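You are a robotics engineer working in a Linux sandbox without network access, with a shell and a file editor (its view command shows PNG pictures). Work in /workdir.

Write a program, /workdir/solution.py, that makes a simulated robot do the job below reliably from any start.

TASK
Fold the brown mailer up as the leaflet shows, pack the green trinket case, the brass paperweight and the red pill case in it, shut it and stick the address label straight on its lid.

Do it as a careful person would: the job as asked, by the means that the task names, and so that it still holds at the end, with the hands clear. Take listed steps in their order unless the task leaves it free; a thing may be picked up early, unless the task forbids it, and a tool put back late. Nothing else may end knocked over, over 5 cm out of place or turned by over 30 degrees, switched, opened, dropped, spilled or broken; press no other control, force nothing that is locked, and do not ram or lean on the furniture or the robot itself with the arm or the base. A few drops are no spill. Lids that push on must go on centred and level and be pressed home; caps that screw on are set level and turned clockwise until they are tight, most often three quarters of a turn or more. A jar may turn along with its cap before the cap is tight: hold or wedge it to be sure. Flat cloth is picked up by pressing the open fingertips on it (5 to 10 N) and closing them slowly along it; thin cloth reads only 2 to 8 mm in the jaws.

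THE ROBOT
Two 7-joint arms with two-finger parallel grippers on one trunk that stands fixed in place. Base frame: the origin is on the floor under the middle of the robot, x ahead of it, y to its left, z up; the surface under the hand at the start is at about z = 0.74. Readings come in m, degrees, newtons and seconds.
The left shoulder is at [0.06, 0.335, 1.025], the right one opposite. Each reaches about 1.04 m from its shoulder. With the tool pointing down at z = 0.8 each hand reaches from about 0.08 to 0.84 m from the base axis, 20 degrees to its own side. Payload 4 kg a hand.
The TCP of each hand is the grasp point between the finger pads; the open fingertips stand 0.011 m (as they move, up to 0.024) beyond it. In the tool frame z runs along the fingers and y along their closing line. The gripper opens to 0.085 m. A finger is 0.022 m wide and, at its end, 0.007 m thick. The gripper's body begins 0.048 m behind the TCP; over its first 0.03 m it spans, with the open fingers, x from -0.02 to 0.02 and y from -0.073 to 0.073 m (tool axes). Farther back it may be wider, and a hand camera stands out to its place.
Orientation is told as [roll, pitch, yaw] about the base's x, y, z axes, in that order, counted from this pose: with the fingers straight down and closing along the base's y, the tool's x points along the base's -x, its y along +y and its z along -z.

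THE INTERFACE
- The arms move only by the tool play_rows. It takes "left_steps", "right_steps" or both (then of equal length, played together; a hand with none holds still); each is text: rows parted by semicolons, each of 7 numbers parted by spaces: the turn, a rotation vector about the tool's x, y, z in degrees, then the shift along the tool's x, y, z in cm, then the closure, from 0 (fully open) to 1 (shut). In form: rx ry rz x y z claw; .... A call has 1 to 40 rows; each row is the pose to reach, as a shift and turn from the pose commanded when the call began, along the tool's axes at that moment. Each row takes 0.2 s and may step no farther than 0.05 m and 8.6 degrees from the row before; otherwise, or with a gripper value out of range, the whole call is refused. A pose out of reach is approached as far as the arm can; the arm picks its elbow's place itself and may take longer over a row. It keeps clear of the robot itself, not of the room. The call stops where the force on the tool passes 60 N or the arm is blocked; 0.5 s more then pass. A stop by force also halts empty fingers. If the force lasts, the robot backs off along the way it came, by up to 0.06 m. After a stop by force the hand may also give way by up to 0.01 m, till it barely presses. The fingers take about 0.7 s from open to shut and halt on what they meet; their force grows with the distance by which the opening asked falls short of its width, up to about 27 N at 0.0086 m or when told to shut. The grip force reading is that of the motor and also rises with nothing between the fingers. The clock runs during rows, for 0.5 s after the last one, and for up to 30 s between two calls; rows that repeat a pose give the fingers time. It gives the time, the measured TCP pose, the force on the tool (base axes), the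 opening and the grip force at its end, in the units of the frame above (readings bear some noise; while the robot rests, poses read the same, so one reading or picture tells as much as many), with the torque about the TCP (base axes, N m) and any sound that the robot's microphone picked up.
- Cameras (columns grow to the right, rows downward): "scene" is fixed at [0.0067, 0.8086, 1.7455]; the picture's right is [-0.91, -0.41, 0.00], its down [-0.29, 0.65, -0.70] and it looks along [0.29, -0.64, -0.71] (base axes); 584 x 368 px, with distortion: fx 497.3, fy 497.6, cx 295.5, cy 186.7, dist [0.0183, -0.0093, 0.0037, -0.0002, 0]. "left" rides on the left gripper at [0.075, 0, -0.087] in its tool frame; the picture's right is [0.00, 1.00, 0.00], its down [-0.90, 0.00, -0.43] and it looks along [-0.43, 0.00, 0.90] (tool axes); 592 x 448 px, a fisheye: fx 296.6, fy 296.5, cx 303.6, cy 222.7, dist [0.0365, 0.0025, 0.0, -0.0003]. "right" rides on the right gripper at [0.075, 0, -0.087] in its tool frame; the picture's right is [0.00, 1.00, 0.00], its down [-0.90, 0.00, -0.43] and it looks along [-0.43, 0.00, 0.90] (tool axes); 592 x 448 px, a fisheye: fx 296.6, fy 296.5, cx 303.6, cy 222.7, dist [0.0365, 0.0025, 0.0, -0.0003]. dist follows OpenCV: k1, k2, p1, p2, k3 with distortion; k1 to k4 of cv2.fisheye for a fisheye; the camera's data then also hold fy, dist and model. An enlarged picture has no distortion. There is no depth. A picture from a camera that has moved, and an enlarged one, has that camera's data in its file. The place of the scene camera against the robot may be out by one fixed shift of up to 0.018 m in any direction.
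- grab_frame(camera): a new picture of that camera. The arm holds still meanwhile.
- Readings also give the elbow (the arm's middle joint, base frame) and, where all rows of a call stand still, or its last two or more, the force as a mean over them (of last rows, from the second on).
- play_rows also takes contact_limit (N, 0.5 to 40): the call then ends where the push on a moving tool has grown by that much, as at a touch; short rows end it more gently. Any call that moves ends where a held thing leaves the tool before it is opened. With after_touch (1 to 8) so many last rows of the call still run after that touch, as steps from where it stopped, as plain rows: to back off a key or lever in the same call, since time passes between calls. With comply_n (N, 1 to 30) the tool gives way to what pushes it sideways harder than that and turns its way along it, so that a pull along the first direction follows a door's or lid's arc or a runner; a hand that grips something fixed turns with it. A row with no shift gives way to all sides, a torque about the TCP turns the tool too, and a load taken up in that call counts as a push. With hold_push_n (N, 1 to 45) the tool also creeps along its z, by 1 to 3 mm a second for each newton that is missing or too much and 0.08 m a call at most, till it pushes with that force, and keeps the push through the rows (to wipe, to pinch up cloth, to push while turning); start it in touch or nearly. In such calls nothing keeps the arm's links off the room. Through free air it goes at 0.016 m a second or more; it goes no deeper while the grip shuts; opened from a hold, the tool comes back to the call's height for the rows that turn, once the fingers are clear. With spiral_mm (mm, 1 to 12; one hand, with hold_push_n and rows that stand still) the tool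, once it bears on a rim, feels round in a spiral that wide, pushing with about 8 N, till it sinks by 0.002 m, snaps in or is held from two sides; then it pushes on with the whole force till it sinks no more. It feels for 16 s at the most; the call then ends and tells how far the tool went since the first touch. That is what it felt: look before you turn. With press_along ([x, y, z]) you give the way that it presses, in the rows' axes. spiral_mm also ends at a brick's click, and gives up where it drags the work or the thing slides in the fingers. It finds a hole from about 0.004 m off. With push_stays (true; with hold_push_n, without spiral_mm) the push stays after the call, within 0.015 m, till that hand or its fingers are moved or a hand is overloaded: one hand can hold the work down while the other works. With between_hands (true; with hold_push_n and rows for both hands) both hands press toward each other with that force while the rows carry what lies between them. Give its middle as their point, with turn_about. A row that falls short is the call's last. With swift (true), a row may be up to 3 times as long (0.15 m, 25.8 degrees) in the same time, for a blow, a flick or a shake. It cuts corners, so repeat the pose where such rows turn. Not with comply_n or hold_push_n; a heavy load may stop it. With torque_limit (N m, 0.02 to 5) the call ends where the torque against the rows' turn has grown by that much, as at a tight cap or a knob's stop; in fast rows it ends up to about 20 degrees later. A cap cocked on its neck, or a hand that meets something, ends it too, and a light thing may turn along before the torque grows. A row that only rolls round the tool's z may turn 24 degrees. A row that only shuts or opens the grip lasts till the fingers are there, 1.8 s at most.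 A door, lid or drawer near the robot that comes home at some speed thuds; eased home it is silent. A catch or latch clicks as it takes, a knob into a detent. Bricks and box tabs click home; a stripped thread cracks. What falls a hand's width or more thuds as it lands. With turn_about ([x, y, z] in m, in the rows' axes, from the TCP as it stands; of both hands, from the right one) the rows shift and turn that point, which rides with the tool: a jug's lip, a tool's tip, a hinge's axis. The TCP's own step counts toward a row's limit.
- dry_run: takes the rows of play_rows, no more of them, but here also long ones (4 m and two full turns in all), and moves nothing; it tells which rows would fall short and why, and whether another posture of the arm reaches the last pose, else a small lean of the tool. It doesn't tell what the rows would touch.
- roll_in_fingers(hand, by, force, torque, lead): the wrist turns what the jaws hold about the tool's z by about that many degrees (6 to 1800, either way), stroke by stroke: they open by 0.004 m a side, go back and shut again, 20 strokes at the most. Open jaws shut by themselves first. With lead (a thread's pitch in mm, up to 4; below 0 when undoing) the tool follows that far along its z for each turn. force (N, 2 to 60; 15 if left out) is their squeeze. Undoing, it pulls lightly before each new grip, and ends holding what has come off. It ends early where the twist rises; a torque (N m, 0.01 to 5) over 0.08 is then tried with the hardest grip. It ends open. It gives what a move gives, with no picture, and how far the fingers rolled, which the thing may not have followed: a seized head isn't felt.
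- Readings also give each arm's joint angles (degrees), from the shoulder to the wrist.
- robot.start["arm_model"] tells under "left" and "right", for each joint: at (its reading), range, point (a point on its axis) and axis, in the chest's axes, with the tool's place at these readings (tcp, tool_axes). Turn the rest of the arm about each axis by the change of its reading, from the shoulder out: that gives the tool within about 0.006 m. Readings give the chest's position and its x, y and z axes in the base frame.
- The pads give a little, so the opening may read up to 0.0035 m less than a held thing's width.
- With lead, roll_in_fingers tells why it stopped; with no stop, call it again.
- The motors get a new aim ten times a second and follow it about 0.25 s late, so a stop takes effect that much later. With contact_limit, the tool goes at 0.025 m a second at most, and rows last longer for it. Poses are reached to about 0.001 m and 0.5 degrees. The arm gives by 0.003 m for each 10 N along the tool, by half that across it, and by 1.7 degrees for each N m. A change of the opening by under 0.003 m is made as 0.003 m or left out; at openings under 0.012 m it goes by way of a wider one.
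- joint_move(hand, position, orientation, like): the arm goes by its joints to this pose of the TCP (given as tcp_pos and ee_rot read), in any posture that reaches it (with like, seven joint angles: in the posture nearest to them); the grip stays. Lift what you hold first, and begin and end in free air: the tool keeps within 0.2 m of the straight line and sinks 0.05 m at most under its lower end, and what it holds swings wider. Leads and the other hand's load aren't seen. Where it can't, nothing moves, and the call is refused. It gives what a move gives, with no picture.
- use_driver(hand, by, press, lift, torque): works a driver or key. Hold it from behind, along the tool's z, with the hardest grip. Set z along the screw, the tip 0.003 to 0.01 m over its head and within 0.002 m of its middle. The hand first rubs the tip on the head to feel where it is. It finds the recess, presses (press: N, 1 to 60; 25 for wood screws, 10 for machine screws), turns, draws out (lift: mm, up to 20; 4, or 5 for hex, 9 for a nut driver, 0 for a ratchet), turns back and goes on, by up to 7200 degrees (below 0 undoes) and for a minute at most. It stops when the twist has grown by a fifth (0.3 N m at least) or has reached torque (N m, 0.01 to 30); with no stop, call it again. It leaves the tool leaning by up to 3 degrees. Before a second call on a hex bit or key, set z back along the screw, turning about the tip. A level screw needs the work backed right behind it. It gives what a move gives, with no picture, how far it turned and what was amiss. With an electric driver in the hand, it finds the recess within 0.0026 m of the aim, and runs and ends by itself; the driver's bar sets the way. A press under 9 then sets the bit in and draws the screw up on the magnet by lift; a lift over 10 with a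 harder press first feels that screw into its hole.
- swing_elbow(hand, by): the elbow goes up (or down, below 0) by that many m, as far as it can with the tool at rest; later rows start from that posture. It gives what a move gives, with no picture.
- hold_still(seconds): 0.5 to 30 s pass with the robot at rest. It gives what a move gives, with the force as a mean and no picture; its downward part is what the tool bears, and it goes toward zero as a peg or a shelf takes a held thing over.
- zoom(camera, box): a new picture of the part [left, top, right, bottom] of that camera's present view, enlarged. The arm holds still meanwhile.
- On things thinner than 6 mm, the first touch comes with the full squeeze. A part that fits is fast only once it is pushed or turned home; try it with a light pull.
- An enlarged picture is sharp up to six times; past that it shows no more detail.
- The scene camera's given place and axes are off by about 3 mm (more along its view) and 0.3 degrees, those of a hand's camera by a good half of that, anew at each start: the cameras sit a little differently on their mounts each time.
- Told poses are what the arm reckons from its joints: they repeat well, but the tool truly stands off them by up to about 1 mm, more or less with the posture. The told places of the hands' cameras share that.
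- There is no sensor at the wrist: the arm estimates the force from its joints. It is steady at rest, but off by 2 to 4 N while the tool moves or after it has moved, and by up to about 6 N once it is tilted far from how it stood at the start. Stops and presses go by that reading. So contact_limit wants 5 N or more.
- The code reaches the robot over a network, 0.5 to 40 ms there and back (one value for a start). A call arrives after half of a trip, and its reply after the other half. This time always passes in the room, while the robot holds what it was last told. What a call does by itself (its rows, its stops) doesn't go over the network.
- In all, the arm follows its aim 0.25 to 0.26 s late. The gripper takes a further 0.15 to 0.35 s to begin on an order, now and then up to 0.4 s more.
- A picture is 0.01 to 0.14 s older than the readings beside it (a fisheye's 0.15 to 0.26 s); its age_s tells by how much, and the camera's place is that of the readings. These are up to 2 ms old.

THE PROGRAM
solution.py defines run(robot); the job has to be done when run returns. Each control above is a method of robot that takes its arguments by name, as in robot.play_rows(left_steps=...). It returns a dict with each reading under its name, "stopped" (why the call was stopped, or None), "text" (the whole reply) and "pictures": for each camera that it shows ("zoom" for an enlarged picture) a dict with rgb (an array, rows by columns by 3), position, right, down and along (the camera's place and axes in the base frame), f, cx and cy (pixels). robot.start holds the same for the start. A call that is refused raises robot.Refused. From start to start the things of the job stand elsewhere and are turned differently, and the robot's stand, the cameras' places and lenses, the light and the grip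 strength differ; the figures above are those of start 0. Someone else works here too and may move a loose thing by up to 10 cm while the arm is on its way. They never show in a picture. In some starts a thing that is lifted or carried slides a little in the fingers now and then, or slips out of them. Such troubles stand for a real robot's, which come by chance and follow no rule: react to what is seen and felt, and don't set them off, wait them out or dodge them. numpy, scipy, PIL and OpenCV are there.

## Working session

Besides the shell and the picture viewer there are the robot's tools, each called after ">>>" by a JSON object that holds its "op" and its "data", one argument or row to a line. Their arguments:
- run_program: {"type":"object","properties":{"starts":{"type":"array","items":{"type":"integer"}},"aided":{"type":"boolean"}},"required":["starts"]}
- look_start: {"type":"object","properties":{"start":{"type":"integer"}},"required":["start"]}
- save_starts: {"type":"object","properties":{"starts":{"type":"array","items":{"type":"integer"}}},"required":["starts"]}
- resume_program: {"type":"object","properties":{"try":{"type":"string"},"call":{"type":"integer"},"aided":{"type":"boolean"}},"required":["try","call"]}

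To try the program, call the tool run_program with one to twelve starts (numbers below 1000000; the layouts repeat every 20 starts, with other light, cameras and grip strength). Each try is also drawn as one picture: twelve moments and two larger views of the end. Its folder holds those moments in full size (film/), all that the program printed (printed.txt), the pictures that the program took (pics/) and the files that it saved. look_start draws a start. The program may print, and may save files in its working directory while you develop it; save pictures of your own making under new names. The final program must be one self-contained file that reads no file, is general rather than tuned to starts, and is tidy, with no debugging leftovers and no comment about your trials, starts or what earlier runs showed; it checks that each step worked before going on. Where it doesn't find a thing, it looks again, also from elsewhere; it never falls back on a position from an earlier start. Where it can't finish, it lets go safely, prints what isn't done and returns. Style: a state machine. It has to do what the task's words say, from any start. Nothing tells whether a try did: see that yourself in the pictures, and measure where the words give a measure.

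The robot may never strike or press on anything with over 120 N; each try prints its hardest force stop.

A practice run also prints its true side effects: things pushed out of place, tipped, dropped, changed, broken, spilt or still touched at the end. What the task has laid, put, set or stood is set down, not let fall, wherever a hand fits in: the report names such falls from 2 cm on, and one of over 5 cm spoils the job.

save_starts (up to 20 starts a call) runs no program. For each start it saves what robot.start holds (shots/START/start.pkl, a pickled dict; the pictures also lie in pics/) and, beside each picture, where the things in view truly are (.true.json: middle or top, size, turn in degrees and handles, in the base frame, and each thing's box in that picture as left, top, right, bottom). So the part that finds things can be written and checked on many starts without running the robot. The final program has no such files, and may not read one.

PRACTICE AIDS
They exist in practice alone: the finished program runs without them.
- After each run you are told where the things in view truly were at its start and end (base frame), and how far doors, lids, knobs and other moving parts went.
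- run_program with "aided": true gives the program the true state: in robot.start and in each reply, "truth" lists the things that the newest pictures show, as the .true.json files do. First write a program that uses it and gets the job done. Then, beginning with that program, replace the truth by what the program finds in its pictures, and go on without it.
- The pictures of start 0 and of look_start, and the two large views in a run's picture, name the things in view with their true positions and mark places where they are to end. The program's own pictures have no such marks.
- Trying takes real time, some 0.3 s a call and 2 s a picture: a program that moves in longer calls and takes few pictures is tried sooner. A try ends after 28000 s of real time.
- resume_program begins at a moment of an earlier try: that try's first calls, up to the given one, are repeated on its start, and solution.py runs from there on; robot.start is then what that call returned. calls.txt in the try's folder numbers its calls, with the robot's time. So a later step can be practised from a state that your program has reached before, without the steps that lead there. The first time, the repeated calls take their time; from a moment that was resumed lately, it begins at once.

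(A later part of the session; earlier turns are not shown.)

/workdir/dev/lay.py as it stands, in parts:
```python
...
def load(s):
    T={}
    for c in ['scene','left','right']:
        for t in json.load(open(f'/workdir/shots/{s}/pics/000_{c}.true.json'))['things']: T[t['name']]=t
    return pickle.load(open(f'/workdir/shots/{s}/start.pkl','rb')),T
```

```bash
cd /workdir && cat dev/fold.py
```

```text
# The mailer's own frame (mm): origin under the middle of its floor, x along the front wall to the right, y toward the lid.
CARD = 3.0
HALF_DEPTH, WALL = 56.5, 58.0
EAR_HINGE, SIDE_HINGE, INNER_HINGE, SIDE_END = 100.0, 103.0, 166.0, 224.5
WING_HINGE, WING_END, WING_MIDDLE = 92.0, 141.0, 182.0
LID_LENGTH, FLAP_LENGTH = 109.0, 52.5
HAND_OF = {1: "right", -1: "left"}
SETTING_TIME = 5.0
PALM_TILT = 42.0
WALL_MIDDLE = 99.4
POSTURE = vec(-10, 28, -45, 83, 20, 80, 143)


def leaning(side, lean, camera=-Y, back=0.0):
    """Axes of a hand that leans out to its side by `lean`, swung round toward the lid by `back`."""
    return aim(-vec(side * sin(lean) * cos(back), sin(lean) * sin(back), cos(lean)), camera)


def touching(point, normal, axes, press=0.0):
    """The shut hand whose tip touches the card at `point`, from the side that `normal` points to."""
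    half = 11 * abs(normal @ axes[:, 0]) + 7 * abs(normal @ axes[:, 1])
    return Pose(point + normal * (half + CARD / 2 - press), axes)


def wall_axes(end, angle):
    """Foot, up direction and outer normal of the front (end -1) or back (end 1) wall, folded by `angle`."""
    return (vec(0, end * HALF_DEPTH, CARD / 2), vec(0, end * cos(angle), sin(angle)),
            vec(0, end * sin(angle), -cos(angle)))


class Folder:
    def settle_posture(self):
        for side, hand in HAND_OF.items():
            if np.abs(np.array(self.arms.reading[hand + "_joint angles"]) - POSTURE).max() > 100:
                self.arms.jump(hand, Pose(vec(480, -side * 250, 1010), TOOL_DOWN), POSTURE)

    def move(self, paths, speed=150.0, **options):
        world = {h: [self.box.pose(q) for q in (p if isinstance(p, list) else [p])] for h, p in paths.items()}
        halted = self.arms.go(world, speed, **options)
        self.trace()
        if halted:
            raise Trouble("a move ended early: %s" % halted)

    def now(self, hand):
        return self.box.local_pose(self.arms.command[hand])

    def lag(self, hand):
        return self.arms.lag(hand) @ self.box.axes

    def hold_pose(self, side, x, y, lean):
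        return touching(vec(x, y, CARD / 2), Z, leaning(side, lean))

    def hold_down(self, side, spot, force, worker=None):
        hand = HAND_OF[side]
        self.move({hand: spot.moved(4 * Z), **(worker or {})}, 180)
        self.move({hand: spot.moved(-(2.5 + force / 2.1) * Z)}, 40)

    def ease_off(self, hand, height):
        spot = self.now(hand)
        self.move({hand: Pose(vec(*spot.tip[:2], height), spot.axes, spot.opening)}, 120)

    def lift_edge(self, hand, hinge, outward, length, axes, bite, angle, brace=0.0):
        """Presses an upright finger against the edge of a flat panel and carries the edge up by friction."""
        def at(degrees, radius, height=None):
            rise = radius * sin(degrees) - 1.5
            return Pose(hinge + outward * (radius * cos(degrees) + 7) + Z * (rise if height is None else height), axes)

        self.move({hand: at(0, length + 6, 4)}, 180)
        holder = HANDS[hand == "left"]
        held = self.now(holder)
        self.move({hand: [at(0, length + 6), at(0, length + 5), at(0, length - bite)],
                   holder: [held, held, held.moved(brace * outward)]}, 35)
        self.move({hand: [at(angle * k, length - bite * (1 - 0.45 * k)) for k in np.linspace(1 / 6, 1, 6)]}, 100)
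        lifted = self.lag(hand) @ outward
        self.mark('lifted %.1f' % lifted)
        self.move({hand: at(0, length + 8, length * sin(angle) - 4), holder: held}, 120)
        return lifted

    def press_crease(self, paths):
        self.move(paths, 50)
        self.mark('press')
        self.arms.wait(SETTING_TIME + 1)
        self.mark('set', 'lrs')

    def front_wall(self):
        spot = Pose(vec(8, 50, CARD), leaning(-1, 12, Y))
        edge = aim(-Z, -X)
        above = Pose(vec(15, -128, 90), edge)
        self.move({"left": [Pose(vec(-90, 60, 150), aim(-Z, X)), spot.moved(90 * Z)],
                   "right": [Pose(vec(120, -100, 150), aim(-Z, -X - Y)), above]}, 200)
        self.hold_down(-1, spot, 30)
        self.locate()
        self.lift_edge("right", vec(15, -HALF_DEPTH, 0), -Y, WALL, edge, 12, 60, 4)
        self.locate()

        def at(angle, radius, lean, press=0.0):
            foot, up, out = wall_axes(-1, angle)
            return touching(foot + 35 * X + up * radius, out, leaning(1, lean), press)

        upright = leaning(1, 0)
        carry = [Pose(vec(35, -HALF_DEPTH - WALL * cos(a) - 12, WALL * sin(a) - 14), upright) for a in (20, 35, 50, 65)]
        self.move({"right": [Pose(vec(35, -132, 30), upright), Pose(vec(35, -130, 5), upright)] + carry
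                   + [at(90, 42, 10), at(115, 46, 20), at(137, 49, 20)]}, 110)
        self.press_crease({"right": at(158, 48, 20).moved(-9 * Z)})
        self.move({"right": [at(137, 49, 20), at(110, 46, 20), at(75, 46, 20), Pose(vec(150, -110, 110), upright)]}, 160)
        self.mark('fw done')

    def lift_wing(self):
        self.ease_off("left", 25)
        spot = self.hold_pose(-1, -10, WING_MIDDLE - 15, 30)
        upright = leaning(1, 0)
        self.move({"left": [Pose(vec(-10, 120, 30), leaning(-1, 10, X)), spot.moved(20 * Z)],
                   "right": Pose(vec(170, WING_MIDDLE, 80), upright)}, 200)
        self.hold_down(-1, spot, 20)
        self.locate()
        self.lift_edge("right", vec(WING_HINGE, WING_MIDDLE, 0), X, WING_END - WING_HINGE, upright, 7, 65)
        self.mark('wing lifted', 'rs')

    def back_wall(self):
        self.ease_off("left", 50)
        spot = self.hold_pose(-1, -83, -18, 45)
        foot = wall_axes(1, 0)[0]

        def holding(angle, bend, opening=0.0):
            grip = vec(WING_HINGE + 29 * cos(bend), WING_MIDDLE + 1, CARD / 2 + 29 * sin(bend))
            return Pose(grip, leaning(1, 90 - bend, Y), opening).turned(foot, X, angle)

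        ready = holding(0, 40, 30)
        self.move({"left": spot.moved(45 * Z), "right": Pose(ready.back(70).tip, leaning(1, 35, Z))}, 200)
        self.hold_down(-1, spot, 22, {"right": ready.back(60)})
        self.locate()
        self.move({"right": [ready, holding(0, 40), holding(0, 40)]}, 100)
        self.mark('bw grip', 'rs')
        self.move({"right": [holding(a, 40 - 0.45 * a) for a in (20, 40, 60, 80, 104)]}, 110)
        self.mark('bw 104')
        clear = spot.moved(5 * Z).back(115)
        self.move({"left": [spot.moved(5 * Z), clear]}, 180)

        def at(angle, press=0.0):
            foot, up, out = wall_axes(1, angle)
            return touching(foot - 10 * X - 6 * Y + up * 47, out, leaning(-1, 15, Z), press)

        above = at(137).moved(vec(0, 10, 90))
        self.move({"right": [holding(a, 40 - 0.45 * a) for a in (120, 137)],
                   "left": [Pose(vec(-165, 20, 120), leaning(-1, 35, Z - Y)), Pose(vec(-150, 50, 140), leaning(-1, 25, Z))]}, 110)
        self.move({"left": [above, at(137, -6)]}, 160)
        self.mark('bw 137', 'ls')
        self.press_crease({"left": at(157).moved(-10 * Z), "right": holding(150, -28)})
        self.move({"left": [at(137, -3), above], "right": [holding(137, -22)]}, 120)
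        self.move({"left": Pose(vec(-175, 40, 130), leaning(-1, 30, Z))}, 200)
        free = holding(90, -3, 20)
        self.move({"right": [holding(120, -12), holding(104, -6), holding(90, -3), free, free, free.back(45)],
                   "left": [Pose(vec(-175, 10, 110), leaning(-1, 35, Z - Y)), clear]}, 140)
        self.mark('bw done', 'lrs')

    def fold_ear(self, side, end):
        """The finger sinks all the way, so that its drag keeps the wall upright."""
        hand = HAND_OF[side]
        foot, up, out = wall_axes(end, 90)

        def at(angle, height, press=0.0):
            along = side * X * cos(angle) - out * sin(angle)
            normal = side * X * sin(angle) + out * cos(angle)
            return touching(foot + side * EAR_HINGE * X + up * height + along * 36, normal, leaning(side, 44), press)

        ready = Pose(vec(side * 124, end * 118, 30), leaning(side, 44))
        self.move({hand: [ready.moved(vec(side * 50, 0, 25)), ready]}, 160)
        self.move({hand: [at(a, 28 - 0.08 * a) for a in (-10, 10, 40, 65, 90, 110, 130)] + [at(150, 14, 1.5)]}, 120)
        self.arms.wait(SETTING_TIME - 1)
        self.mark('ear over')
        self.move({hand: [at(120, 12), at(85, 8), Pose(vec(side * 135, end * 16, 12), ready.axes),
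                          Pose(vec(side * 180, end * 14, 45), ready.axes)]}, 140)
        self.mark('ear done')

    def lift_chain(self, side):
        hand = HAND_OF[side]
        upright = leaning(side, 0)
        self.move({hand: Pose(vec(side * (SIDE_END + 13), 0, 35), upright)}, 180)
        self.locate()
        self.lift_edge(hand, vec(side * INNER_HINGE, 0, 0), side * X, SIDE_END - INNER_HINGE, upright, 5, 78)
        self.mark('chain lifted')

    def side_wall(self, side):
        hand = HAND_OF[side]
        self.locate()

        def straddle(x, z, lean, opening=0.0, tilt=0.0):
            """The outer fingertip stands at x, z."""
            axes = turn(Y, side * lean) @ turn(X, tilt) @ leaning(side, 0)
            tip = vec(side * (x - cos(lean) * opening / 2), 22, z + sin(lean) * opening / 2)
            return Pose(tip, axes, opening).back(7 * sin(tilt))

        self.move({hand: [straddle(236, 5, 25), straddle(205, 7, 36), straddle(190, 11, 50)]}, 90)
        self.move({hand: [straddle(180, 36, 50), straddle(162, 60, 48)]}, 80)
        self.move({hand: [straddle(178, 47, 44, 35), straddle(174, 42, 44, 42), straddle(144, 42, 45, 42),
                          straddle(122, 43, 45, 36), straddle(106, 41, 46, 31)]}, 60)
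        self.mark('swept')
        self.move({hand: [straddle(105, 41, 34, 25, 12), straddle(104.5, 39, 20, 22, 26), straddle(105, 30, 4, 18, PALM_TILT),
                          straddle(105.5, 20, 0, 14, PALM_TILT)]}, 40)
        self.mark('rolled', 'lr')
        for depth, opening in ((14, 14), (14, 0), (14, 17), (18, 14), (18, 0), (18, 17)):
            pose = Pose(vec(side * 99.4, 26, 12 - depth), straddle(0, 0, 0, 0, PALM_TILT).axes, opening)
            self.arms.clicks = 0
            self.move({hand: [pose] * 2}, 30)
            self.mark('press %d %d' % (depth, opening), 'l' if side > 0 else 'r')
            if self.arms.clicks:
                break
        free = Pose(vec(side * 99.4, 24, 24), pose.axes, 24)
        self.move({hand: [free, free, free.moved(vec(0, -25, 60)), self.ready(side).opened(24)]}, 120)
        self.mark('wall done', 'lrs')

    def ready(self, side):
        return Pose(vec(side * 185, -25, 140), leaning(side, 25, -Y - 0.4 * side * X))

    def hold_floor(self, side, worker=None):
        spot = self.hold_pose(side, side * 28, -12, 12)
        self.move({HAND_OF[side]: spot.moved(95 * Z)}, 200)
        self.hold_down(side, spot, 20, worker)

    def leave_floor(self, side):
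        spot = self.now(HAND_OF[side])
        self.move({HAND_OF[side]: [Pose(vec(*spot.tip[:2], 100), spot.axes), self.ready(side)]}, 200)

    def hold_wall(self, side):
        hand = HAND_OF[side]
        grip = Pose(vec(side * WALL_MIDDLE, -18, 38), turn(X, 20) @ leaning(side, 0), 32)
        self.move({hand: [grip.back(50), grip]}, 160)
        self.move({hand: [grip.opened(0)] * 3 + [grip.opened(0).moved(-4 * Z)]}, 40)

    def leave_wall(self, side):
        grip = self.now(HAND_OF[side]).opened(26)
        self.move({HAND_OF[side]: [grip, grip, grip.back(55), self.ready(side)]}, 160)

    def hold_rim(self, side):
        spot = touching(vec(side * (WALL_MIDDLE - 2.5), -20, WALL + CARD / 2), Z, leaning(side, 60))
        self.move({HAND_OF[side]: spot.moved(20 * Z)}, 200)
        self.hold_down(side, spot, 14)

    def leave_rim(self, side):
        spot = self.now(HAND_OF[side])
        self.move({HAND_OF[side]: [spot.moved(25 * Z), self.ready(side)]}, 200)

    def dev_shift(self):
        self.locate()
        self.arms.resync("left")
        self.move({"right": self.ready(1)}, 200)
        self.carry_item("red pill case", (330, 40), 0, 0, 20)
        self.move({"right": self.ready(1)}, 200)
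        self.move({"left": [self.now("left").moved(16 * Z), self.now("left").moved(16 * Z).back(115), self.ready(-1)]}, 200)
        grip = Pose(vec(99.4, -8, 35), leaning(1, 0), 25)
        self.move({"right": [grip.moved(45 * Z), grip, grip.opened(0), grip.opened(0)]}, 120)
        grip = grip.moved(vec(90, -25, 0)).turned(vec(99.4 + 90, -33, 0), Z, -6)
        self.move({"right": [grip.opened(0), grip, grip, grip.moved(60 * Z)]}, 80)
        self.locate()
        self.mark('shifted')

    def left_ears(self):
        self.hold_floor(1)
        self.locate()
        self.fold_ear(-1, 1)
        self.fold_ear(-1, -1)

    def left_chain(self):
        self.lift_chain(-1)

    def left_wall(self):
        self.side_wall(-1)

    def carry_item(self, name, spot, tilt, floor=CARD, rise=80):
        width, height = ITEMS[name]
        centre, yaw = self.find_item(name)
        here = Frame(centre, self.box.yaw if yaw is None else self.box.yaw + wrap(yaw - self.box.yaw + 35, 180) - 35)
        grip = Pose(vec(0, 4 * sin(tilt), 5 + 7 * sin(tilt)), turn(X, tilt) @ leaning(1, 0))
        pick = self.box.local_pose(here.pose(grip))
        wide = pick.opened(width + 22)
        self.move({"right": [wide.moved(100 * Z), wide]}, 180)
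        self.move({"right": [pick] * 2})
        self.mark('gripped')
        place = grip.moved(vec(*spot, floor))
        self.move({"right": [pick.moved(rise * Z), place.moved((rise - floor) * Z), place.moved(8 * Z)]}, 150, carrying=True)
        self.mark('carried', 'lr')
        self.move({"right": place.moved(-1 * Z)}, 30)
        free = place.opened(width + 6)
        self.move({"right": [free, free, free.back(25), free.back(25).moved(60 * Z)]}, 120)
        self.mark('placed', 'r')

    def pack(self):
        self.leave_floor(1)
        self.locate()
        self.carry_item("green trinket case", (-36, 0), 8)
        self.carry_item("brass paperweight", (31, 26), 22)
        self.carry_item("red pill case", (29, -25), 0)
        self.move({"right": self.ready(1)}, 200)

    def fold_wing(self, side):
        hand = HAND_OF[side]
        self.locate()
        self.hold_wall(-side)
        self.locate()
        hinge = vec(side * WING_HINGE, HALF_DEPTH + 3, 0)

        def at(angle, radius=38.0):
            along = side * X * cos(angle) - Y * sin(angle)
            normal = side * X * sin(angle) + Y * cos(angle)
            return touching(hinge + 106 * Z + along * radius - Y * 9 * cos(angle), normal, leaning(side, 58))

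        behind = at(0).moved(32 * Y)
        self.move({hand: [behind.moved(vec(side * 55, -45, 25)), behind.moved(vec(side * 45, 0, 20)), behind]}, 180)
        self.move({hand: [at(a) for a in (0, 25, 50, 75, 100, 125, 150, 170)]}, 110)
        self.mark('wing over', 'lrs')
        self.arms.wait(SETTING_TIME)
        self.mark('wing set')
        self.move({hand: [at(140), at(105), at(85, 46), at(85, 72), self.ready(side)]}, 140)
        self.mark('wing done', 'lrs')

    def right_wing(self):
        self.fold_wing(1)
        self.leave_wall(-1)

    def left_wing(self):
        self.fold_wing(-1)
        self.leave_wall(1)

    def lid_axes(self, lid, flap):
        """The flap's crease and the directions of lid and flap, for a lid that leans forward by `lid` from upright."""
        along = vec(0, -sin(lid), cos(lid))
        return vec(0, HALF_DEPTH + 2, WALL + CARD / 2) + LID_LENGTH * along, along, vec(0, -sin(lid + flap), cos(lid + flap))

    def bend_flap(self):
        self.locate()
        self.hold_rim(1)
        self.locate()

        def holding(lid, flap, opening=0.0):
            crease, _, along = self.lid_axes(lid, flap)
            return Pose(crease + 20 * along - 20 * X, aim(-along, X), opening)

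        wide = holding(-2, 0, 50)
        self.move({"left": [Pose(vec(-150, 10, 240), leaning(-1, 10, X - Y)), wide.back(55), wide]}, 180)
        self.mark('flap in', 'ls')
        self.move({"left": [holding(-2, 0)] * 3})
        self.move({"left": [holding(-2 - 0.2 * b, b) for b in (20, 40, 60, 80, 100, 114)]}, 120)
        self.mark('flap over', 'lrs')
        self.arms.wait(SETTING_TIME)
        self.move({"left": [holding(-10, 95), holding(8, 72), holding(8, 72, 30), holding(8, 72, 30), holding(8, 72, 30).back(50)]}, 120)
        self.mark('flap bent', 'lrs')

    def shut_lid(self):
        def on_lid(lid, inset, tilt, opening, press=0.0):
            """The rear fingertip bears on the lid, `inset` short of the flap's crease."""
            crease, up, _ = self.lid_axes(lid, 0)
            line = vec(0, cos(tilt), sin(tilt))
            rear = crease - inset * up + (CARD / 2 - press) * vec(0, cos(lid), sin(lid)) - 20 * X
            return Pose(rear - line * opening / 2, aim(np.cross(line, X), X), opening)

        def cornering(lid, flap, radius, tilt):
            """The front fingertip bears on the flap as well, `radius` beyond the crease."""
            rise = CARD / 2 - (CARD / 2 * cos(flap) - radius * sin(flap))
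            run = radius * cos(flap) + CARD / 2 * sin(flap)
            opening = rise / cos(lid - tilt)
            return on_lid(lid, opening * sin(lid - tilt) - run, tilt, opening, 2)

        first = on_lid(-6, 18, 0, 82)
        self.move({"left": [Pose(vec(-20, -30, 235), aim(-Z + 0.5 * Y, X), 60), first.moved(65 * Z), first]}, 140)
        self.move({"left": [on_lid(15, 18, 0, 78), on_lid(30, 17, 0, 76), on_lid(45, 15, 0, 72), on_lid(49, 14, 0, 55)]}, 90)
        self.mark('c0', 'lr')
        for step in ((51, 80, 40, 7), (54, 95, 40, 15), (59, 109, 40, 22), (65, 110, 37, 24), (72, 106, 26, 24)):
            self.move({"left": cornering(*step)}, 50)
            self.mark('c %d %d' % step[:2], 'lr')
        self.move({"left": [on_lid(73, 30, 22, 56, 2), on_lid(78, 26, 34, 56, 2)]}, 50)
        self.mark('in', 'lr')
        self.leave_rim(1)
        self.move({"left": on_lid(90, 20, 40, 56, 2)}, 40)
        self.mark('down', 'lr')
        self.move({"left": on_lid(90, 20, 40, 56, 9)}, 40)
        self.mark('pressed', 'lr')
        self.move({"left": on_lid(90, 20, 40, 56, -60)}, 100)
        self.mark('shut', 'lrs')
        self.arms.wait(5)
        self.mark('later', 'r')


ITEMS = {"green trinket case": (40, 17), "brass paperweight": (44, 17), "red pill case": (48, 18)}
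STAGES = ['let_go', 'dev_shift', 'left_ears', 'left_chain', 'left_wall', 'pack', 'right_wing', 'left_wing', 'bend_flap', 'shut_lid']
```

```bash
cd /workdir && cat dev/stub.py dev/dbg.py dev/build.py dev/L dev/cam.py dev/mont.py
```

```text
class Trouble(Exception):
    pass

class Dev(Folder):
    def __init__(self, robot):
        self.robot = robot; self.arms = Arms(robot); self.T = {}; self.k = 0
        if FAKE and RESUME:
            self.box = true_frame(robot)
            for h, p in RESUME['cmd'].items(): self.arms.command[h] = self.arms.command[h].opened(p[2]); self.arms.jump(h, self.box.pose(Frame(*RESUME['box']).local_pose(Pose(*p))), POSTURE)
        elif RESUME:
            self.__dict__.update(pickle.loads(RESUME['self'])); robot.n = RESUME['n']
            self.box = Frame(*RESUME['box']); self.arms.command = {h: Pose(*p) for h, p in RESUME['cmd'].items()}
        else: self.box = true_frame(robot)
    def trace(self): pass
    def locate(self):
        if FAKE: return
        for c in ('right', 'left', 'scene'):
            T = snap(self.robot, 'x', (c,), False)
            if 'brown mailer' in T:
                m = T['brown mailer']; self.box = Frame([m['centre'][0]*1000, m['centre'][1]*1000, 740], m['yaw']); return
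    def find_item(self, name):
        for c in ('right', 'left', 'scene'):
            T = FAKE.T if FAKE else snap(self.robot, 'x', (c,), False)
            if name in T:
                t = T[name]; return vec(t['centre'][0]*1000, t['centre'][1]*1000, 740), t['yaw'] if 'green' in name else None
        raise Trouble('no ' + name)
    def mark(self, tag, cams='s'):
        if FAKE: FAKE.tag = tag+'+'; return
        self.k += 1
        T = {}
        for c in ('left', 'right', 'scene'):
            if c[0] in cams: T.update(snap(self.robot, '%02d_%s' % (self.k, re.sub('[^a-z0-9]', '', tag)[:10]), (c,), True))
        status(self.arms, self.box, '%02d %s' % (self.k, tag), T)
    def save(self, name):
        if FAKE: return
        keep = {k: v for k, v in self.__dict__.items() if k not in ('robot', 'arms', 'box')}
        s = dict(n=self.robot.n, box=(self.box.origin.tolist(), self.box.yaw), self=pickle.dumps(keep),
                 cmd={h: (p.tip.tolist(), p.axes.tolist(), p.opening) for h, p in self.arms.command.items()})
        pickle.dump(s, open('state_%s.pkl' % name, 'wb'))

def run(robot):
    robot = Spy(robot)
    J = Dev(robot)
    if not FAKE: import os; log(os.getcwd(), robot.start['pictures']['left']['f'] if 'left' in robot.start['pictures'] else '')
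    names = list(STAGES)
    if RESUME: names = names[names.index(RESUME['stage'])+1:]
    try:
        for name in names:
            getattr(J, name)(); J.save(name)
            if name == LAST_STAGE: break
    except Trouble as e:
        log('TROUBLE', e); J.mark('trouble', 'lrs')
        if FAKE: print('TROUBLE', e)

import pickle
np.set_printoptions(precision=1, suppress=True, linewidth=200)
SHORT = {'front wall':'FW','back wall':'BW','lid':'LID','tuck flap':'TF','left front ear':'lfe','right front ear':'rfe','left back ear':'lbe','right back ear':'rbe',
 'left outer wall':'lO','right outer wall':'rO','left wall top':'lT','right wall top':'rT','left inner wall':'lI','right inner wall':'rI','left lid wing':'lW','right lid wing':'rW'}
def snap(robot, name, cams=('scene',), save=True):
    T = {}
    for c in cams:
        r = robot.grab_frame(camera=c)
        if save: cv2.imwrite('%s_%s.png' % (name, c[0]), r['pictures'][c]['rgb'][:, :, ::-1])
        for t in r.get('truth') or []: T[t['name']] = t
    return T
def angles(T):
    s = ' '.join('%s=%.0f' % (v, T['brown mailer '+k]['now']) for k, v in SHORT.items() if 'brown mailer '+k in T and abs(T['brown mailer '+k]['now'])>1.5)
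    if 'brown mailer' in T:
        m = T['brown mailer']; s += ' |%.0f,%.0f,%.0f y%.0f t%s' % (*[1000*c for c in m['centre']], m['yaw'], m['tilt'])
    return s
def true_frame(robot):
    T = {t['name']: t for t in robot.start['truth']}
    T.update(snap(robot, 'x', ('scene','left','right'), False))
    c = np.array(T['brown mailer']['centre'])*1000; yaw = T['brown mailer']['yaw']
    return Frame([c[0], c[1], 740], yaw)
def log(*a):
    with open('log.txt','a') as f: print(*a, file=f)
FAKE = None; LAST = {}
def status(arms, F, tag, T=None, hands=HANDS):
    if FAKE: FAKE.tag = tag+'+'; return
    s = '%-8s t=%.0f' % (tag, arms.reading['clock'])
    for h in hands:
        m = arms.measured(h, arms.command[h].opening)
        i = lambda v: ','.join('%.0f' % (x+0.0001) for x in v).replace('-0', '0')
        if LAST.get(h) is not arms.command[h]: s += ' %s[%s] e[%s] F[%s]' % (h[0].upper(), i(F.local(m.tip)), i((m.tip-arms.command[h].tip) @ F.axes), i(arms.force(h) @ F.axes))
        else: continue
        LAST[h] = arms.command[h]
        if arms.command[h].opening > 0 or arms.width(h) > 0.3: s += ' w%.1f' % arms.width(h)
    known = ('clock','left_','right_','chest','left joints','right joints')
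    extra = [l[:90] for l in arms.reading['text'].split('\n') if not l.startswith(known)]
    if T is None: T = {t['name']: t for t in arms.reading.get('truth') or []}
    import re
    s = re.sub(r'\[ +', '[', re.sub(r' +', ' ', s))
    log('#%d'%getattr(arms.robot,'n',0), s, angles(T))

class Spy:
    def __init__(self, robot):
        self._r = robot; self.start = robot.start; self.Refused = robot.Refused; self.n = 0
    def __getattr__(self, name):
        f = getattr(self._r, name)
        def call(**k):
            self.n += 1
            r = f(**k)
            known = ('clock','left_','right_','chest','left joints','right joints','stops so far','taken')
            extra = [l[:260] for l in r['text'].split('\n') if not l.startswith(known)]
            if extra and name not in ('zoom','dry_run'): log('   #%d %s' % (self.n, name), extra)
            return r
        return call

def want(robot, arms, parts):
    T = {t['name']: t for t in arms.reading.get('truth') or []}
    if FAKE: return T
    for c in ('scene', 'right', 'left'):
        if all(any(SHORT.get(n[13:]) == p for n in T) for p in parts): break
        T.update(snap(robot, 'x', (c,), False))
    return T
"""build.py [last=STAGE] [from=RUN:STAGE]"""
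import sys, pickle, glob
o = dict(a.split('=') for a in sys.argv[1:])
res = None
if 'from' in o:
    r, st = o['from'].split(':'); d = sorted(glob.glob("/workdir/runs/%s*" % r))[0]
    res = pickle.load(open('%s/state_%s.pkl' % (d, st), 'rb')); res['stage'] = st
    print('resume', d.split('/')[-1], 'call', res['n'])
src = ''.join(open('/workdir/dev/%s.py' % n).read() for n in ('motion', 'fold', 'dbg', 'stub'))
open('/workdir/solution.py', 'w').write(src + '\nRESUME = %r\nLAST_STAGE = %r\n' % (res, o.get('last')))
#!/bin/bash
# L run : compact log
for f in /workdir/runs/$1*/log.txt; do echo "== $(basename $(dirname $f))"; grep -v '^/workdir' $f | sed -E "s/ t0$//; ${2:+s/ ($2)=-?[0-9]+//g;}" | cut -c1-${W:-200}; done
import numpy as np, cv2
def project(pic, P):
    P = np.asarray(P, float); d = P - np.asarray(pic['position'])
    x = d @ np.asarray(pic['right']); y = d @ np.asarray(pic['down']); z = d @ np.asarray(pic['along'])
    f = pic['f']; fy = pic.get('fy', f); k = pic.get('dist')
    if pic.get('model') == 'fisheye':
        r = np.hypot(x, y) + 1e-12; th = np.arctan2(r, z); t2 = th*th
        s = th*(1+t2*(k[0]+t2*(k[1]+t2*(k[2]+t2*k[3]))))/r
        a, b = x*s, y*s
    else:
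        z = np.maximum(z, 1e-4)
        a, b = x/z, y/z
        if k is not None:
            r2 = a*a+b*b; g = 1+r2*(k[0]+r2*(k[1]+r2*k[4]))
            a, b = a*g+2*k[2]*a*b+k[3]*(r2+2*a*a), b*g+k[2]*(r2+2*b*b)+2*k[3]*a*b
    return np.stack([pic['cx']+f*a, pic['cy']+fy*b], -1)
def rect(pic, o, ex, ey, nx, ny):
    g = np.asarray(o)+np.arange(nx)[None,:,None]*np.asarray(ex)+np.arange(ny)[:,None,None]*np.asarray(ey)
    uv = project(pic, g).astype(np.float32)
    return cv2.remap(pic['rgb'], uv[...,0], uv[...,1], cv2.INTER_CUBIC)
import sys,cv2,numpy as np,os
def mont(files,cols,h,out='/workdir/v.png',rot=False):
    ims=[]
    for f in files:
        x=cv2.imread(f if f.endswith('.png') else f+'.png')
        if x is None: print('missing',f); continue
        if rot: x=cv2.rotate(x,cv2.ROTATE_180)
        x=cv2.resize(x,(int(x.shape[1]*h/x.shape[0]),h),interpolation=cv2.INTER_CUBIC if h>x.shape[0] else cv2.INTER_AREA)
        cv2.putText(x,os.path.basename(f).replace('.png',''),(4,16),0,0.55,(0,255,255),2)
        ims.append(x)
    rows=[np.hstack(ims[i:i+cols]) for i in range(0,len(ims),cols)]
    W=max(r.shape[1] for r in rows)
    cv2.imwrite(out,np.vstack([np.pad(r,((0,0),(0,W-r.shape[1]),(0,0))) for r in rows]))
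if __name__=='__main__':
    a=sys.argv[1:]; rot=False
    if a[0]=='-r': rot=True; a=a[1:]
    mont(a[2:],int(a[0]),int(a[1]),rot=rot)
```

```bash
cd /workdir && cat dev/fake.py dev/lay.py dev/plot_lay.py; ls runs/028_start17; dev/L 028 'rfe|rbe|lfe|lbe|lO|rO|lT|rT|lI|rI'
```

```text
"""Offline kinematic stand-in: IK feasibility + hand/hand + hand/table clearance."""
import numpy as np, pickle, sys
from scipy.spatial.transform import Rotation as Rot
sys.path.insert(0, '/workdir/dev')
from lay import load
R0 = np.diag([-1.0, 1.0, -1.0])
def rod(a, t):
    K = np.array([[0,-a[2],a[1]],[a[2],0,-a[0]],[-a[1],a[0],0]])
    return np.eye(3)+np.sin(t)*K+(1-np.cos(t))*K@K
class Arm:
    def __init__(s, m):
        s.q0=np.radians(m['at']); s.lim=np.radians(m['range']); s.pt=np.array(m['point'])+[0,0,1.0247]
        s.ax=np.array(m['axis']); s.ax/=np.linalg.norm(s.ax,axis=1)[:,None]
        s.tcp=np.array(m['tcp'])+[0,0,1.0247]; s.R=Rot.from_matrix(np.array(m['tool_axes']).T).as_matrix(); s.q=s.q0.copy()
    def fk(s,q):
        R=np.eye(3); t=np.zeros(3); P=[];A=[]
        for i in range(7):
            P.append(R@s.pt[i]+t); A.append(R@s.ax[i])
            r=rod(s.ax[i],q[i]-s.q0[i]); t=t+R@(s.pt[i]-r@s.pt[i]); R=R@r
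        p=R@s.tcp+t; P=np.array(P);A=np.array(A)
        return p,R@s.R,np.vstack([np.cross(A,p-P).T,A.T]),P
    def ik(s,p,R,q,it=25,null=True):
        q=q.copy()
        for k in range(it):
            pp,RR,J,P=s.fk(q); e=np.r_[p-pp,0.3*Rot.from_matrix(R@RR.T).as_rotvec()]; J=J*np.array([1,1,1,.3,.3,.3])[:,None]
            lo=q-s.lim[:,0]; hi=s.lim[:,1]-q; m=np.radians(15)
            g=np.maximum(0,m-lo)-np.maximum(0,m-hi)
            if np.abs(e).max()<2e-4 and (k>=3 or not g.any()): break
            free=np.ones(7)
            for _ in range(3):
                Jf=J*free; Ji=Jf.T@np.linalg.inv(Jf@Jf.T+2e-5*np.eye(6)); dq=Ji@e
                if null and k<3: dq+=np.clip((np.diag(free)-Ji@Jf)@g*0.5,-0.03,0.03)
                bad=((q+dq<s.lim[:,0])|(q+dq>s.lim[:,1]))&(free>0)&(np.minimum(lo,hi)<1e-6)
                if not bad.any(): break
                free[bad]=0
            dq*=min(1,0.3/max(1e-9,np.abs(dq).max())); q=np.clip(q+dq,s.lim[:,0],s.lim[:,1])
        pp,RR,_,_=s.fk(q)
        return q,np.linalg.norm(p-pp)*1000,np.degrees(Rot.from_matrix(R@RR.T).magnitude())
    def margin(s,q=None):
        q=s.q if q is None else q
        m=np.degrees(np.minimum(q-s.lim[:,0],s.lim[:,1]-q)); return m.min(),int(m.argmin())+1
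def reach(w): return np.sqrt(57.5**2-(w/2-5.5)**2)-33.2
def boxes(w):
    """(lo,hi) boxes in the tool frame about the TCP, mm"""
    t=reach(w); h=w/2; B=[]
    for sg in (1,-1):
        def add(x,y0,y1,z0,z1): B.append(([-x,min(sg*y0,sg*y1),z0],[x,max(sg*y0,sg*y1),z1]))
        add(11,h,h+7,t-8,t); add(11,h,h+12,t-38,t-8); add(14,h,h+29,t-52,t-39)
        yo=63+10*w/85; y0=h+31
        for k in range(4):
            z1=t-52+(-70-(t-52))*k/4; z0=t-52+(-70-(t-52))*(k+1)/4
            add(17,max(0,h*(1-k/3)),y0+(yo-y0)*(k+1)/4,z0,z1)
    B+=[([-20,-35,-80],[20,35,-44]),([-20,-42-31*w/85,-95],[20,42+31*w/85,-70]),([-37,-26,-300],[37,26,-78]),([-26,-40,-300],[26,40,-78]),
        ([60,-18,-116],[98,18,-76]),([37,-12,-118],[62,12,-100]),([-58,-16,-124],[-35,16,-81]),([37,-46,-183],[82,46,-136])]
    return np.array(B,float)
def cloud(w,step=8):
    out=[]
    for lo,hi in boxes(w):
        g=[np.linspace(lo[i],hi[i],max(2,int((hi[i]-lo[i])/step)+1)) for i in range(3)]
        G=np.stack(np.meshgrid(*g,indexing='ij'),-1).reshape(-1,3)
        out.append(G[(np.isclose(G,lo)|np.isclose(G,hi)).sum(1)>=2])
    return np.vstack(out)
_C={}
def hand_points(p,R,w):
    k=round(w/2)*2
    if k not in _C: _C[k]=cloud(min(k,85))
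    return p+_C[k]@R.T
def dist(points,p,R,w,detail=False):
    B=boxes(w); L=(points-p)@R
    d=np.maximum(B[None,:,0]-L[:,None],L[:,None]-B[None,:,1])
    D=np.linalg.norm(np.maximum(d,0),axis=2)+np.minimum(d.max(2),0)
    if detail:
        i,j=np.unravel_index(D.argmin(),D.shape); return D[i,j],i,L[i]
    return D.min()
class Fake:
    class Refused(Exception): pass
    def __init__(s,n):
        s.start,s.T=load(n); s.n=n; s.start['truth']=list(s.T.values()); s.clock=0; s.notes=[]; s.tag=''; s.calls=0
        s.arm={h:Arm(s.start['arm_model'][h]) for h in ('left','right')}
        s.cmd={h:(np.array(s.start[h+'_tcp_pos']),Rot.from_euler('xyz',s.start[h+'_ee_rot'],degrees=True).as_matrix()@R0,85.) for h in s.arm}
        s.stats={}; s.trace=[]
    def reply(s):
        r={'stopped':None,'text':'','clock':s.clock,'pictures':s.start['pictures'],'truth':s.start['truth']}
        for h,(p,R,w) in s.cmd.items():
            r[h+'_tcp_pos']=p.tolist(); r[h+'_ee_rot']=Rot.from_matrix(R@R0).as_euler('xyz',degrees=True).tolist()
            r[h+'_force']=[0,0,0]; r[h+'_moment']=[0,0,0]; r[h+'_gripper_width']=w/1000; r[h+'_gripper_force']=0; r[h+'_joint angles']=np.degrees(s.arm[h].q).tolist()
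        return r
    def check(s,errs):
        st=s.stats.setdefault(s.tag,{'err':(0,''),'margin':(999,''),'hh':999,'table':(999,'')})
        for h,e in errs.items():
            st['err']=max(st['err'],(e,h[0])); m,j=s.arm[h].margin(); st['margin']=min(st['margin'],(m,h[0]+str(j)))
        (pl,Rl,wl),(pr,Rr,wr)=s.cmd['left'],s.cmd['right']
        Lp,Rp=hand_points(pl*1000,Rl,wl),hand_points(pr*1000,Rr,wr)
        if np.linalg.norm(pl-pr)<0.45: st['hh']=min(st['hh'],dist(Lp,pr*1000,Rr,wr))
        S={}
        for h,a in s.arm.items():
            p,R,_,P=a.fk(a.q); pts=[P[1],P[3],P[5],p-R[:,2]*0.13]
            S[h]=np.vstack([np.linspace(pts[i],pts[i+1],14) for i in range(3)])*1000
        st['aa']=min(st.get('aa',999),np.linalg.norm(S['left'][:,None]-S['right'][None],axis=2).min()-100)
        for P,(p,R,w),h in ((Lp,s.cmd['left'],'l'),(Rp,s.cmd['right'],'r')):
            far=((P-p*1000)@R[:,2])<reach(w)-9
            st['table']=min(st['table'],(P[far,2].min()-min(740,P[:,2].min()),h))
        s.trace.append((s.tag,dict(s.cmd),{h:np.degrees(a.q) for h,a in s.arm.items()}))
    def play_rows(s,left_steps=None,right_steps=None,**k):
        s.calls+=1
        rows={h:np.array([[float(v) for v in r.split()] for r in t.split(';')]) for h,t in (('left',left_steps),('right',right_steps)) if t}
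        base=dict(s.cmd); n=len(next(iter(rows.values()))); assert n<=40
        for i in range(n):
            errs={}
            for h,r in rows.items():
                p0,Rb,_=base[h]; p=p0+Rb@r[i,3:6]/100; R=Rb@Rot.from_rotvec(r[i,:3],degrees=True).as_matrix()
                lim=3 if k.get('swift') else 1
                assert np.linalg.norm(p-s.cmd[h][0])<=0.05*lim and np.degrees(Rot.from_matrix(R@s.cmd[h][1].T).magnitude())<=8.6*lim,(s.tag,'step')
                s.cmd[h]=(p,R,85*(1-r[i,6])); a=s.arm[h]; a.q,ep,er=a.ik(p,R,a.q); errs[h]=max(ep,er)
            s.check(errs)
        s.clock+=0.2*n+0.5
        return s.reply()
    def joint_move(s,hand,position,orientation,like=None):
        s.calls+=1
        a=s.arm[hand]; p=np.array(position); R=Rot.from_euler('xyz',orientation,degrees=True).as_matrix()@R0
        seeds=[np.radians(like)] if like is not None else [np.r_[a.q[:6],a.q[6]+d] for d in (0,-2,2,-4,4)]
        best=min((a.ik(p,R,np.clip(q,a.lim[:,0],a.lim[:,1]),80) for q in seeds),key=lambda r:(max(r[1:])>0.5,np.abs(r[0]-a.q).sum()))
        a.q=best[0]; s.cmd[hand]=(p,R,s.cmd[hand][2]); s.check({hand:max(best[1:])}); s.clock+=3
        return s.reply()
    def hold_still(s,seconds): s.clock+=seconds; return s.reply()
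    def grab_frame(s,camera): return s.reply()
    def report(s,all=False):
        out=[]
        for t,v in s.stats.items():
            bad=[]
            if v['err'][0]>0.8: bad.append('ERR %s%.0f'%(v['err'][1],v['err'][0]))
            if v['margin'][0]<4 or all: bad.append('j:%s=%.0f'%(v['margin'][1],v['margin'][0]))
            if v['hh']<8 or all: bad.append('hh=%.0f'%v['hh'])
            if v['aa']<25 or all: bad.append('aa=%.0f'%v['aa'])
            if v['table'][0]<2 or all: bad.append('tab:%s=%.0f'%(v['table'][1],v['table'][0]))
            if bad: out.append('%s[%s]'%(t,' '.join(bad)))
        return 't=%.0f '%s.clock+' '.join(out)
if __name__=='__main__':
    import importlib.util, os
    spec=importlib.util.spec_from_file_location('sol','/workdir/solution.py'); m=importlib.util.module_from_spec(spec); spec.loader.exec_module(m)
    os.makedirs('/tmp/fk',exist_ok=True); os.chdir('/tmp/fk')
    al='-a' in sys.argv
    for n in [int(a) for a in sys.argv[1:] if a!='-a'] or range(20):
        f=Fake(n)
        if os.environ.get('POSE'):
            x,y,a=map(float,os.environ['POSE'].split(',')); f.T['brown mailer'].update(centre=[x/1000,y/1000,0.741],yaw=a)
        m.FAKE=f; m.run(f); print(n,f.report(al))
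import json,pickle,sys,numpy as np
def load(s):
    T={}
    for c in ['scene','left','right']:
        for t in json.load(open(f'/workdir/shots/{s}/pics/000_{c}.true.json'))['things']: T[t['name']]=t
    return pickle.load(open(f'/workdir/shots/{s}/start.pkl','rb')),T
import sys,cv2,numpy as np
sys.path.insert(0,'/workdir/dev')
from lay import load
def R(a): a=np.radians(a); return np.array([[np.cos(a),-np.sin(a)],[np.sin(a),np.cos(a)]])
half=[(0,-114.5),(100,-114.5),(100,-112),(127,-110.5),(152.5,-96.5),(152.5,-60),(161,-58),(224.5,-51),(224.5,51),(161,58),(152.5,60),(152.5,96.5),(127,110.5),(92,117),(120,135),(141,163),(141,201),(92,217),(87.5,224),(87.5,276),(0,276)]
out=np.array(half+[(-x,y) for x,y in half[::-1]])
tiles=[]
for s in range(20):
    st,T=load(s); im=np.full((230,340,3),255,np.uint8); k=0.3
    P=lambda p:np.int32(np.c_[170-(p[:,1])*k,230-(p[:,0]-150)*k])
    for y in range(-500,501,100): cv2.line(im,*map(tuple,P(np.array([[150,y],[950,y]]))),(150,150,150) if y==0 else (230,230,230))
    for x in range(200,901,100): cv2.line(im,*map(tuple,P(np.array([[x,-600],[x,600]]))),(230,230,230))
    for n,t in T.items():
        if 'size' not in t or 'centre' not in t: continue
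        c=np.array(t['centre'][:2])*1000; w,h=np.array(t['size'][:2])*500
        pts=out if n=='brown mailer' else np.array([(-w,-h),(w,-h),(w,h),(-w,h)])
        col={'brown mailer':(30,90,160),'green trinket case':(0,160,0),'brass paperweight':(0,190,220),'red pill case':(0,0,255)}.get(n,(0,0,0))
        cv2.polylines(im,[P(pts@R(t['yaw']).T+c)],True,col,1,cv2.LINE_AA)
    cv2.putText(im,str(s),(3,14),0,0.5,(0,0,0)); cv2.rectangle(im,(0,0),(339,229),(0,0,0)); tiles.append(im)
    if s==0: print([n for n in T if not n.startswith('brown')])
cv2.imwrite('/workdir/v.png',np.vstack([np.hstack(tiles[i:i+5]) for i in range(0,20,5)]))
64_c0_l.png
64_c0_r.png
65_c5180_l.png
65_c5180_r.png
66_c5495_l.png
66_c5495_r.png
67_c59109_l.png
67_c59109_r.png
68_c65110_l.png
68_c65110_r.png
69_c72106_l.png
69_c72106_r.png
70_in_l.png
70_in_r.png
71_down_l.png
71_down_r.png
72_pressed_l.png
72_pressed_r.png
73_shut_l.png
73_shut_r.png
73_shut_s.png
74_later_r.png
calls.txt
film
film.png
log.txt
pics
printed.txt
solution.py
state_shut_lid.pkl
== 028_start17
#265 64 c0 t=345 L[-21,-39,124] e[-1,1,1] F[-1,1,3] w55.1 R[97,-20,63] e[0,0,5] F[-1,1,13] FW=90 LID=45 TF=64 lW=101 rW=101 |488,-118,741 y-75
#268 65 c 51 80 t=346 L[-20,-31,106] e[0,0,2] F[2,-2,4] w55.6 FW=90 LID=49 TF=81 lW=101 rW=101 |488,-118,741 y-75
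#271 66 c 54 95 t=347 L[-21,-27,96] e[-1,0,1] F[1,-3,4] w52.8 FW=90 LID=52 TF=97 lW=101 rW=101 |488,-118,741 y-75
#274 67 c 59 109 t=349 L[-21,-22,86] e[-1,0,1] F[-1,-4,5] w50.7 FW=90 LID=56 TF=109 lW=101 rW=101 |488,-118,741 y-75
#277 68 c 65 110 t=350 L[-21,-24,79] e[-1,0,2] F[1,-3,6] w49.7 FW=90 LID=61 TF=110 lW=101 rW=101 |488,-118,741 y-75
#280 69 c 72 106 t=352 L[-21,-28,75] e[-1,2,1] F[0,0,4] w42.4 FW=90 LID=68 TF=109 lW=101 rW=101 |488,-118,741 y-75
#283 70 in t=353 L[-21,-46,62] e[-1,0,1] F[0,-1,5] w55.9 FW=89 LID=76 TF=101 lW=101 rW=101 |488,-118,741 y-75
#287 71 down t=356 L[-20,-47,49] e[0,5,8] F[-2,4,14] w58.8 R[185,-25,139] e[0,0,-1] F[0,1,-2] FW=89 BW=91 LID=82 TF=97 lW=101 rW=101 |487,-118,741 y-75
#290 72 pressed t=358 L[-20,-47,47] e[0,5,13] F[-4,3,24] w60.8 FW=89 BW=91 LID=82 TF=97 lW=101 rW=101 |487,-118,741 y-75
#294 73 shut t=359 L[-20,-51,103] e[0,1,0] F[-2,-2,2] w56.4 FW=89 BW=91 LID=82 TF=97 lW=101 rW=101 |483,-118,741 y-73
#296 74 later t=365 FW=89 BW=91 LID=82 TF=97 lW=101 rW=101 |483,-118,741 y-73
```

View /workdir/v.png

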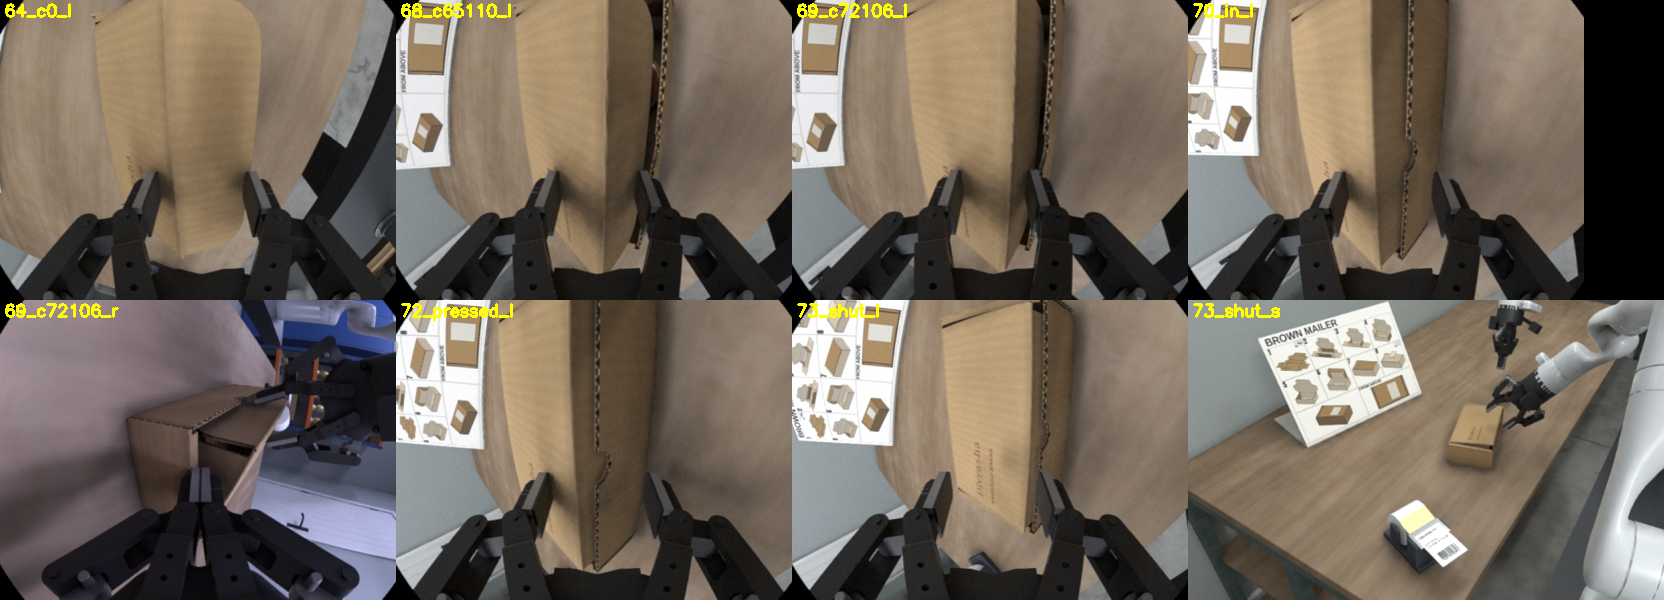

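```bash
cd /workdir && ls runs/003_start3 runs/003_start3/pics | head -60; python3 - <<'E'
import sys; sys.path.insert(0,'dev')
from lay import load
for s in (3,17):
    st,T=load(s)
    for n,t in T.items():
        if not n.startswith('brown mailer '): print(s,t)
E
```

```text
runs/003_start3:
calls.txt
d0.pkl
d0.png
d0z.pkl
d0z.png
d1.pkl
d1.png
film
film.png
g0.pkl
g0.png
g1.pkl
g1.png
g2.pkl
g2.png
g2z.pkl
g2z.png
g3.pkl
g3.png
pics
printed.txt
sc.pkl
sc.png
solution.py
topa.pkl
topa.png
topb.pkl
topb.png
topz1a.pkl
topz1a.png
topz1b.pkl
topz1b.png
topz2a.pkl
topz2a.png
topz2b.pkl
topz2b.png
z0.pkl
z0.png
z1.pkl
z1.png
z2.pkl
z2.png
z3.pkl
z3.png
z4.pkl
z4.png

runs/003_start3/pics:
000_left.json
000_left.png
000_right.json
000_right.png
000_scene.json
000_scene.png
004_zoom.json
004_zoom.png
005_zoom.json
005_zoom.png
006_zoom.json
3 {'name': 'brown mailer', 'centre': [0.332, 0.047, 0.741], 'size': [0.206, 0.113, 0.003], 'yaw': -92.0, 'tilt': 0, 'foot_top_z': [0.74, 0.743], 'box': [461, -72, 637, 86]}
3 {'name': 'green trinket case', 'centre': [0.315, -0.329, 0.748], 'size': [0.04, 0.072, 0.017], 'yaw': -136.0, 'tilt': 0, 'foot_top_z': [0.74, 0.757], 'box': [211, -97, 295, -23]}
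3 {'name': 'brass paperweight', 'centre': [0.491, -0.197, 0.748], 'size': [0.044, 0.044, 0.017], 'yaw': -27.0, 'tilt': 0, 'foot_top_z': [0.74, 0.757], 'box': [359, 77, 403, 119]}
3 {'name': 'red pill case', 'centre': [0.426, -0.308, 0.749], 'size': [0.048, 0.048, 0.018], 'yaw': 145.0, 'tilt': 0, 'foot_top_z': [0.74, 0.758], 'box': [250, 9, 300, 59]}
3 {'name': 'address label', 'centre': [0.465, 0.299, 0.815], 'size': [0.06, 0.084, 0.0], 'yaw': -53.0, 'tilt': 0, 'foot_top_z': [0.814, 0.816]}
3 {'name': 'mailer leaflet', 'centre': [0.811, 0.137, 0.873], 'size': [0.42, 0.193, 0.265], 'yaw': -97.0, 'tilt': 0, 'foot_top_z': [0.74, 1.005], 'box': [407, 243, 657, 509]}
3 {'name': 'label dispenser', 'centre': [0.524, 0.344, 0.782], 'size': [0.084, 0.125, 0.084], 'yaw': -53.0, 'tilt': 0, 'foot_top_z': [0.74, 0.824], 'box': [625, 120, 657, 209]}
17 {'name': 'brown mailer', 'centre': [0.465, -0.03, 0.741], 'size': [0.206, 0.113, 0.003], 'yaw': -80.0, 'tilt': 0, 'foot_top_z': [0.74, 0.743], 'box': [474, 22, 615, 163]}
17 {'name': 'green trinket case', 'centre': [0.428, -0.292, 0.748], 'size': [0.04, 0.072, 0.017], 'yaw': 169.0, 'tilt': 0, 'foot_top_z': [0.74, 0.757], 'box': [338, 8, 418, 64]}
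17 {'name': 'brass paperweight', 'centre': [0.452, -0.435, 0.748], 'size': [0.044, 0.044, 0.017], 'yaw': 36.0, 'tilt': 0, 'foot_top_z': [0.74, 0.757], 'box': [222, 34, 267, 77]}
17 {'name': 'red pill case', 'centre': [0.613, -0.27, 0.749], 'size': [0.048, 0.048, 0.018], 'yaw': -16.0, 'tilt': 0, 'foot_top_z': [0.74, 0.758], 'box': [365, 173, 406, 215]}
17 {'name': 'address label', 'centre': [0.355, 0.284, 0.815], 'size': [0.06, 0.084, 0.0], 'yaw': -108.0, 'tilt': 0, 'foot_top_z': [0.814, 0.816]}
17 {'name': 'label dispenser', 'centre': [0.426, 0.261, 0.782], 'size': [0.084, 0.125, 0.084], 'yaw': -108.0, 'tilt': 0, 'foot_top_z': [0.74, 0.824], 'box': [624, 88, 652, 150]}
```

```bash
cd /workdir && python3 dev/mont.py 3 420 runs/003_start3/{d0,d0z,d1,g2z,z3,z4}
```

```text
(no output)
```

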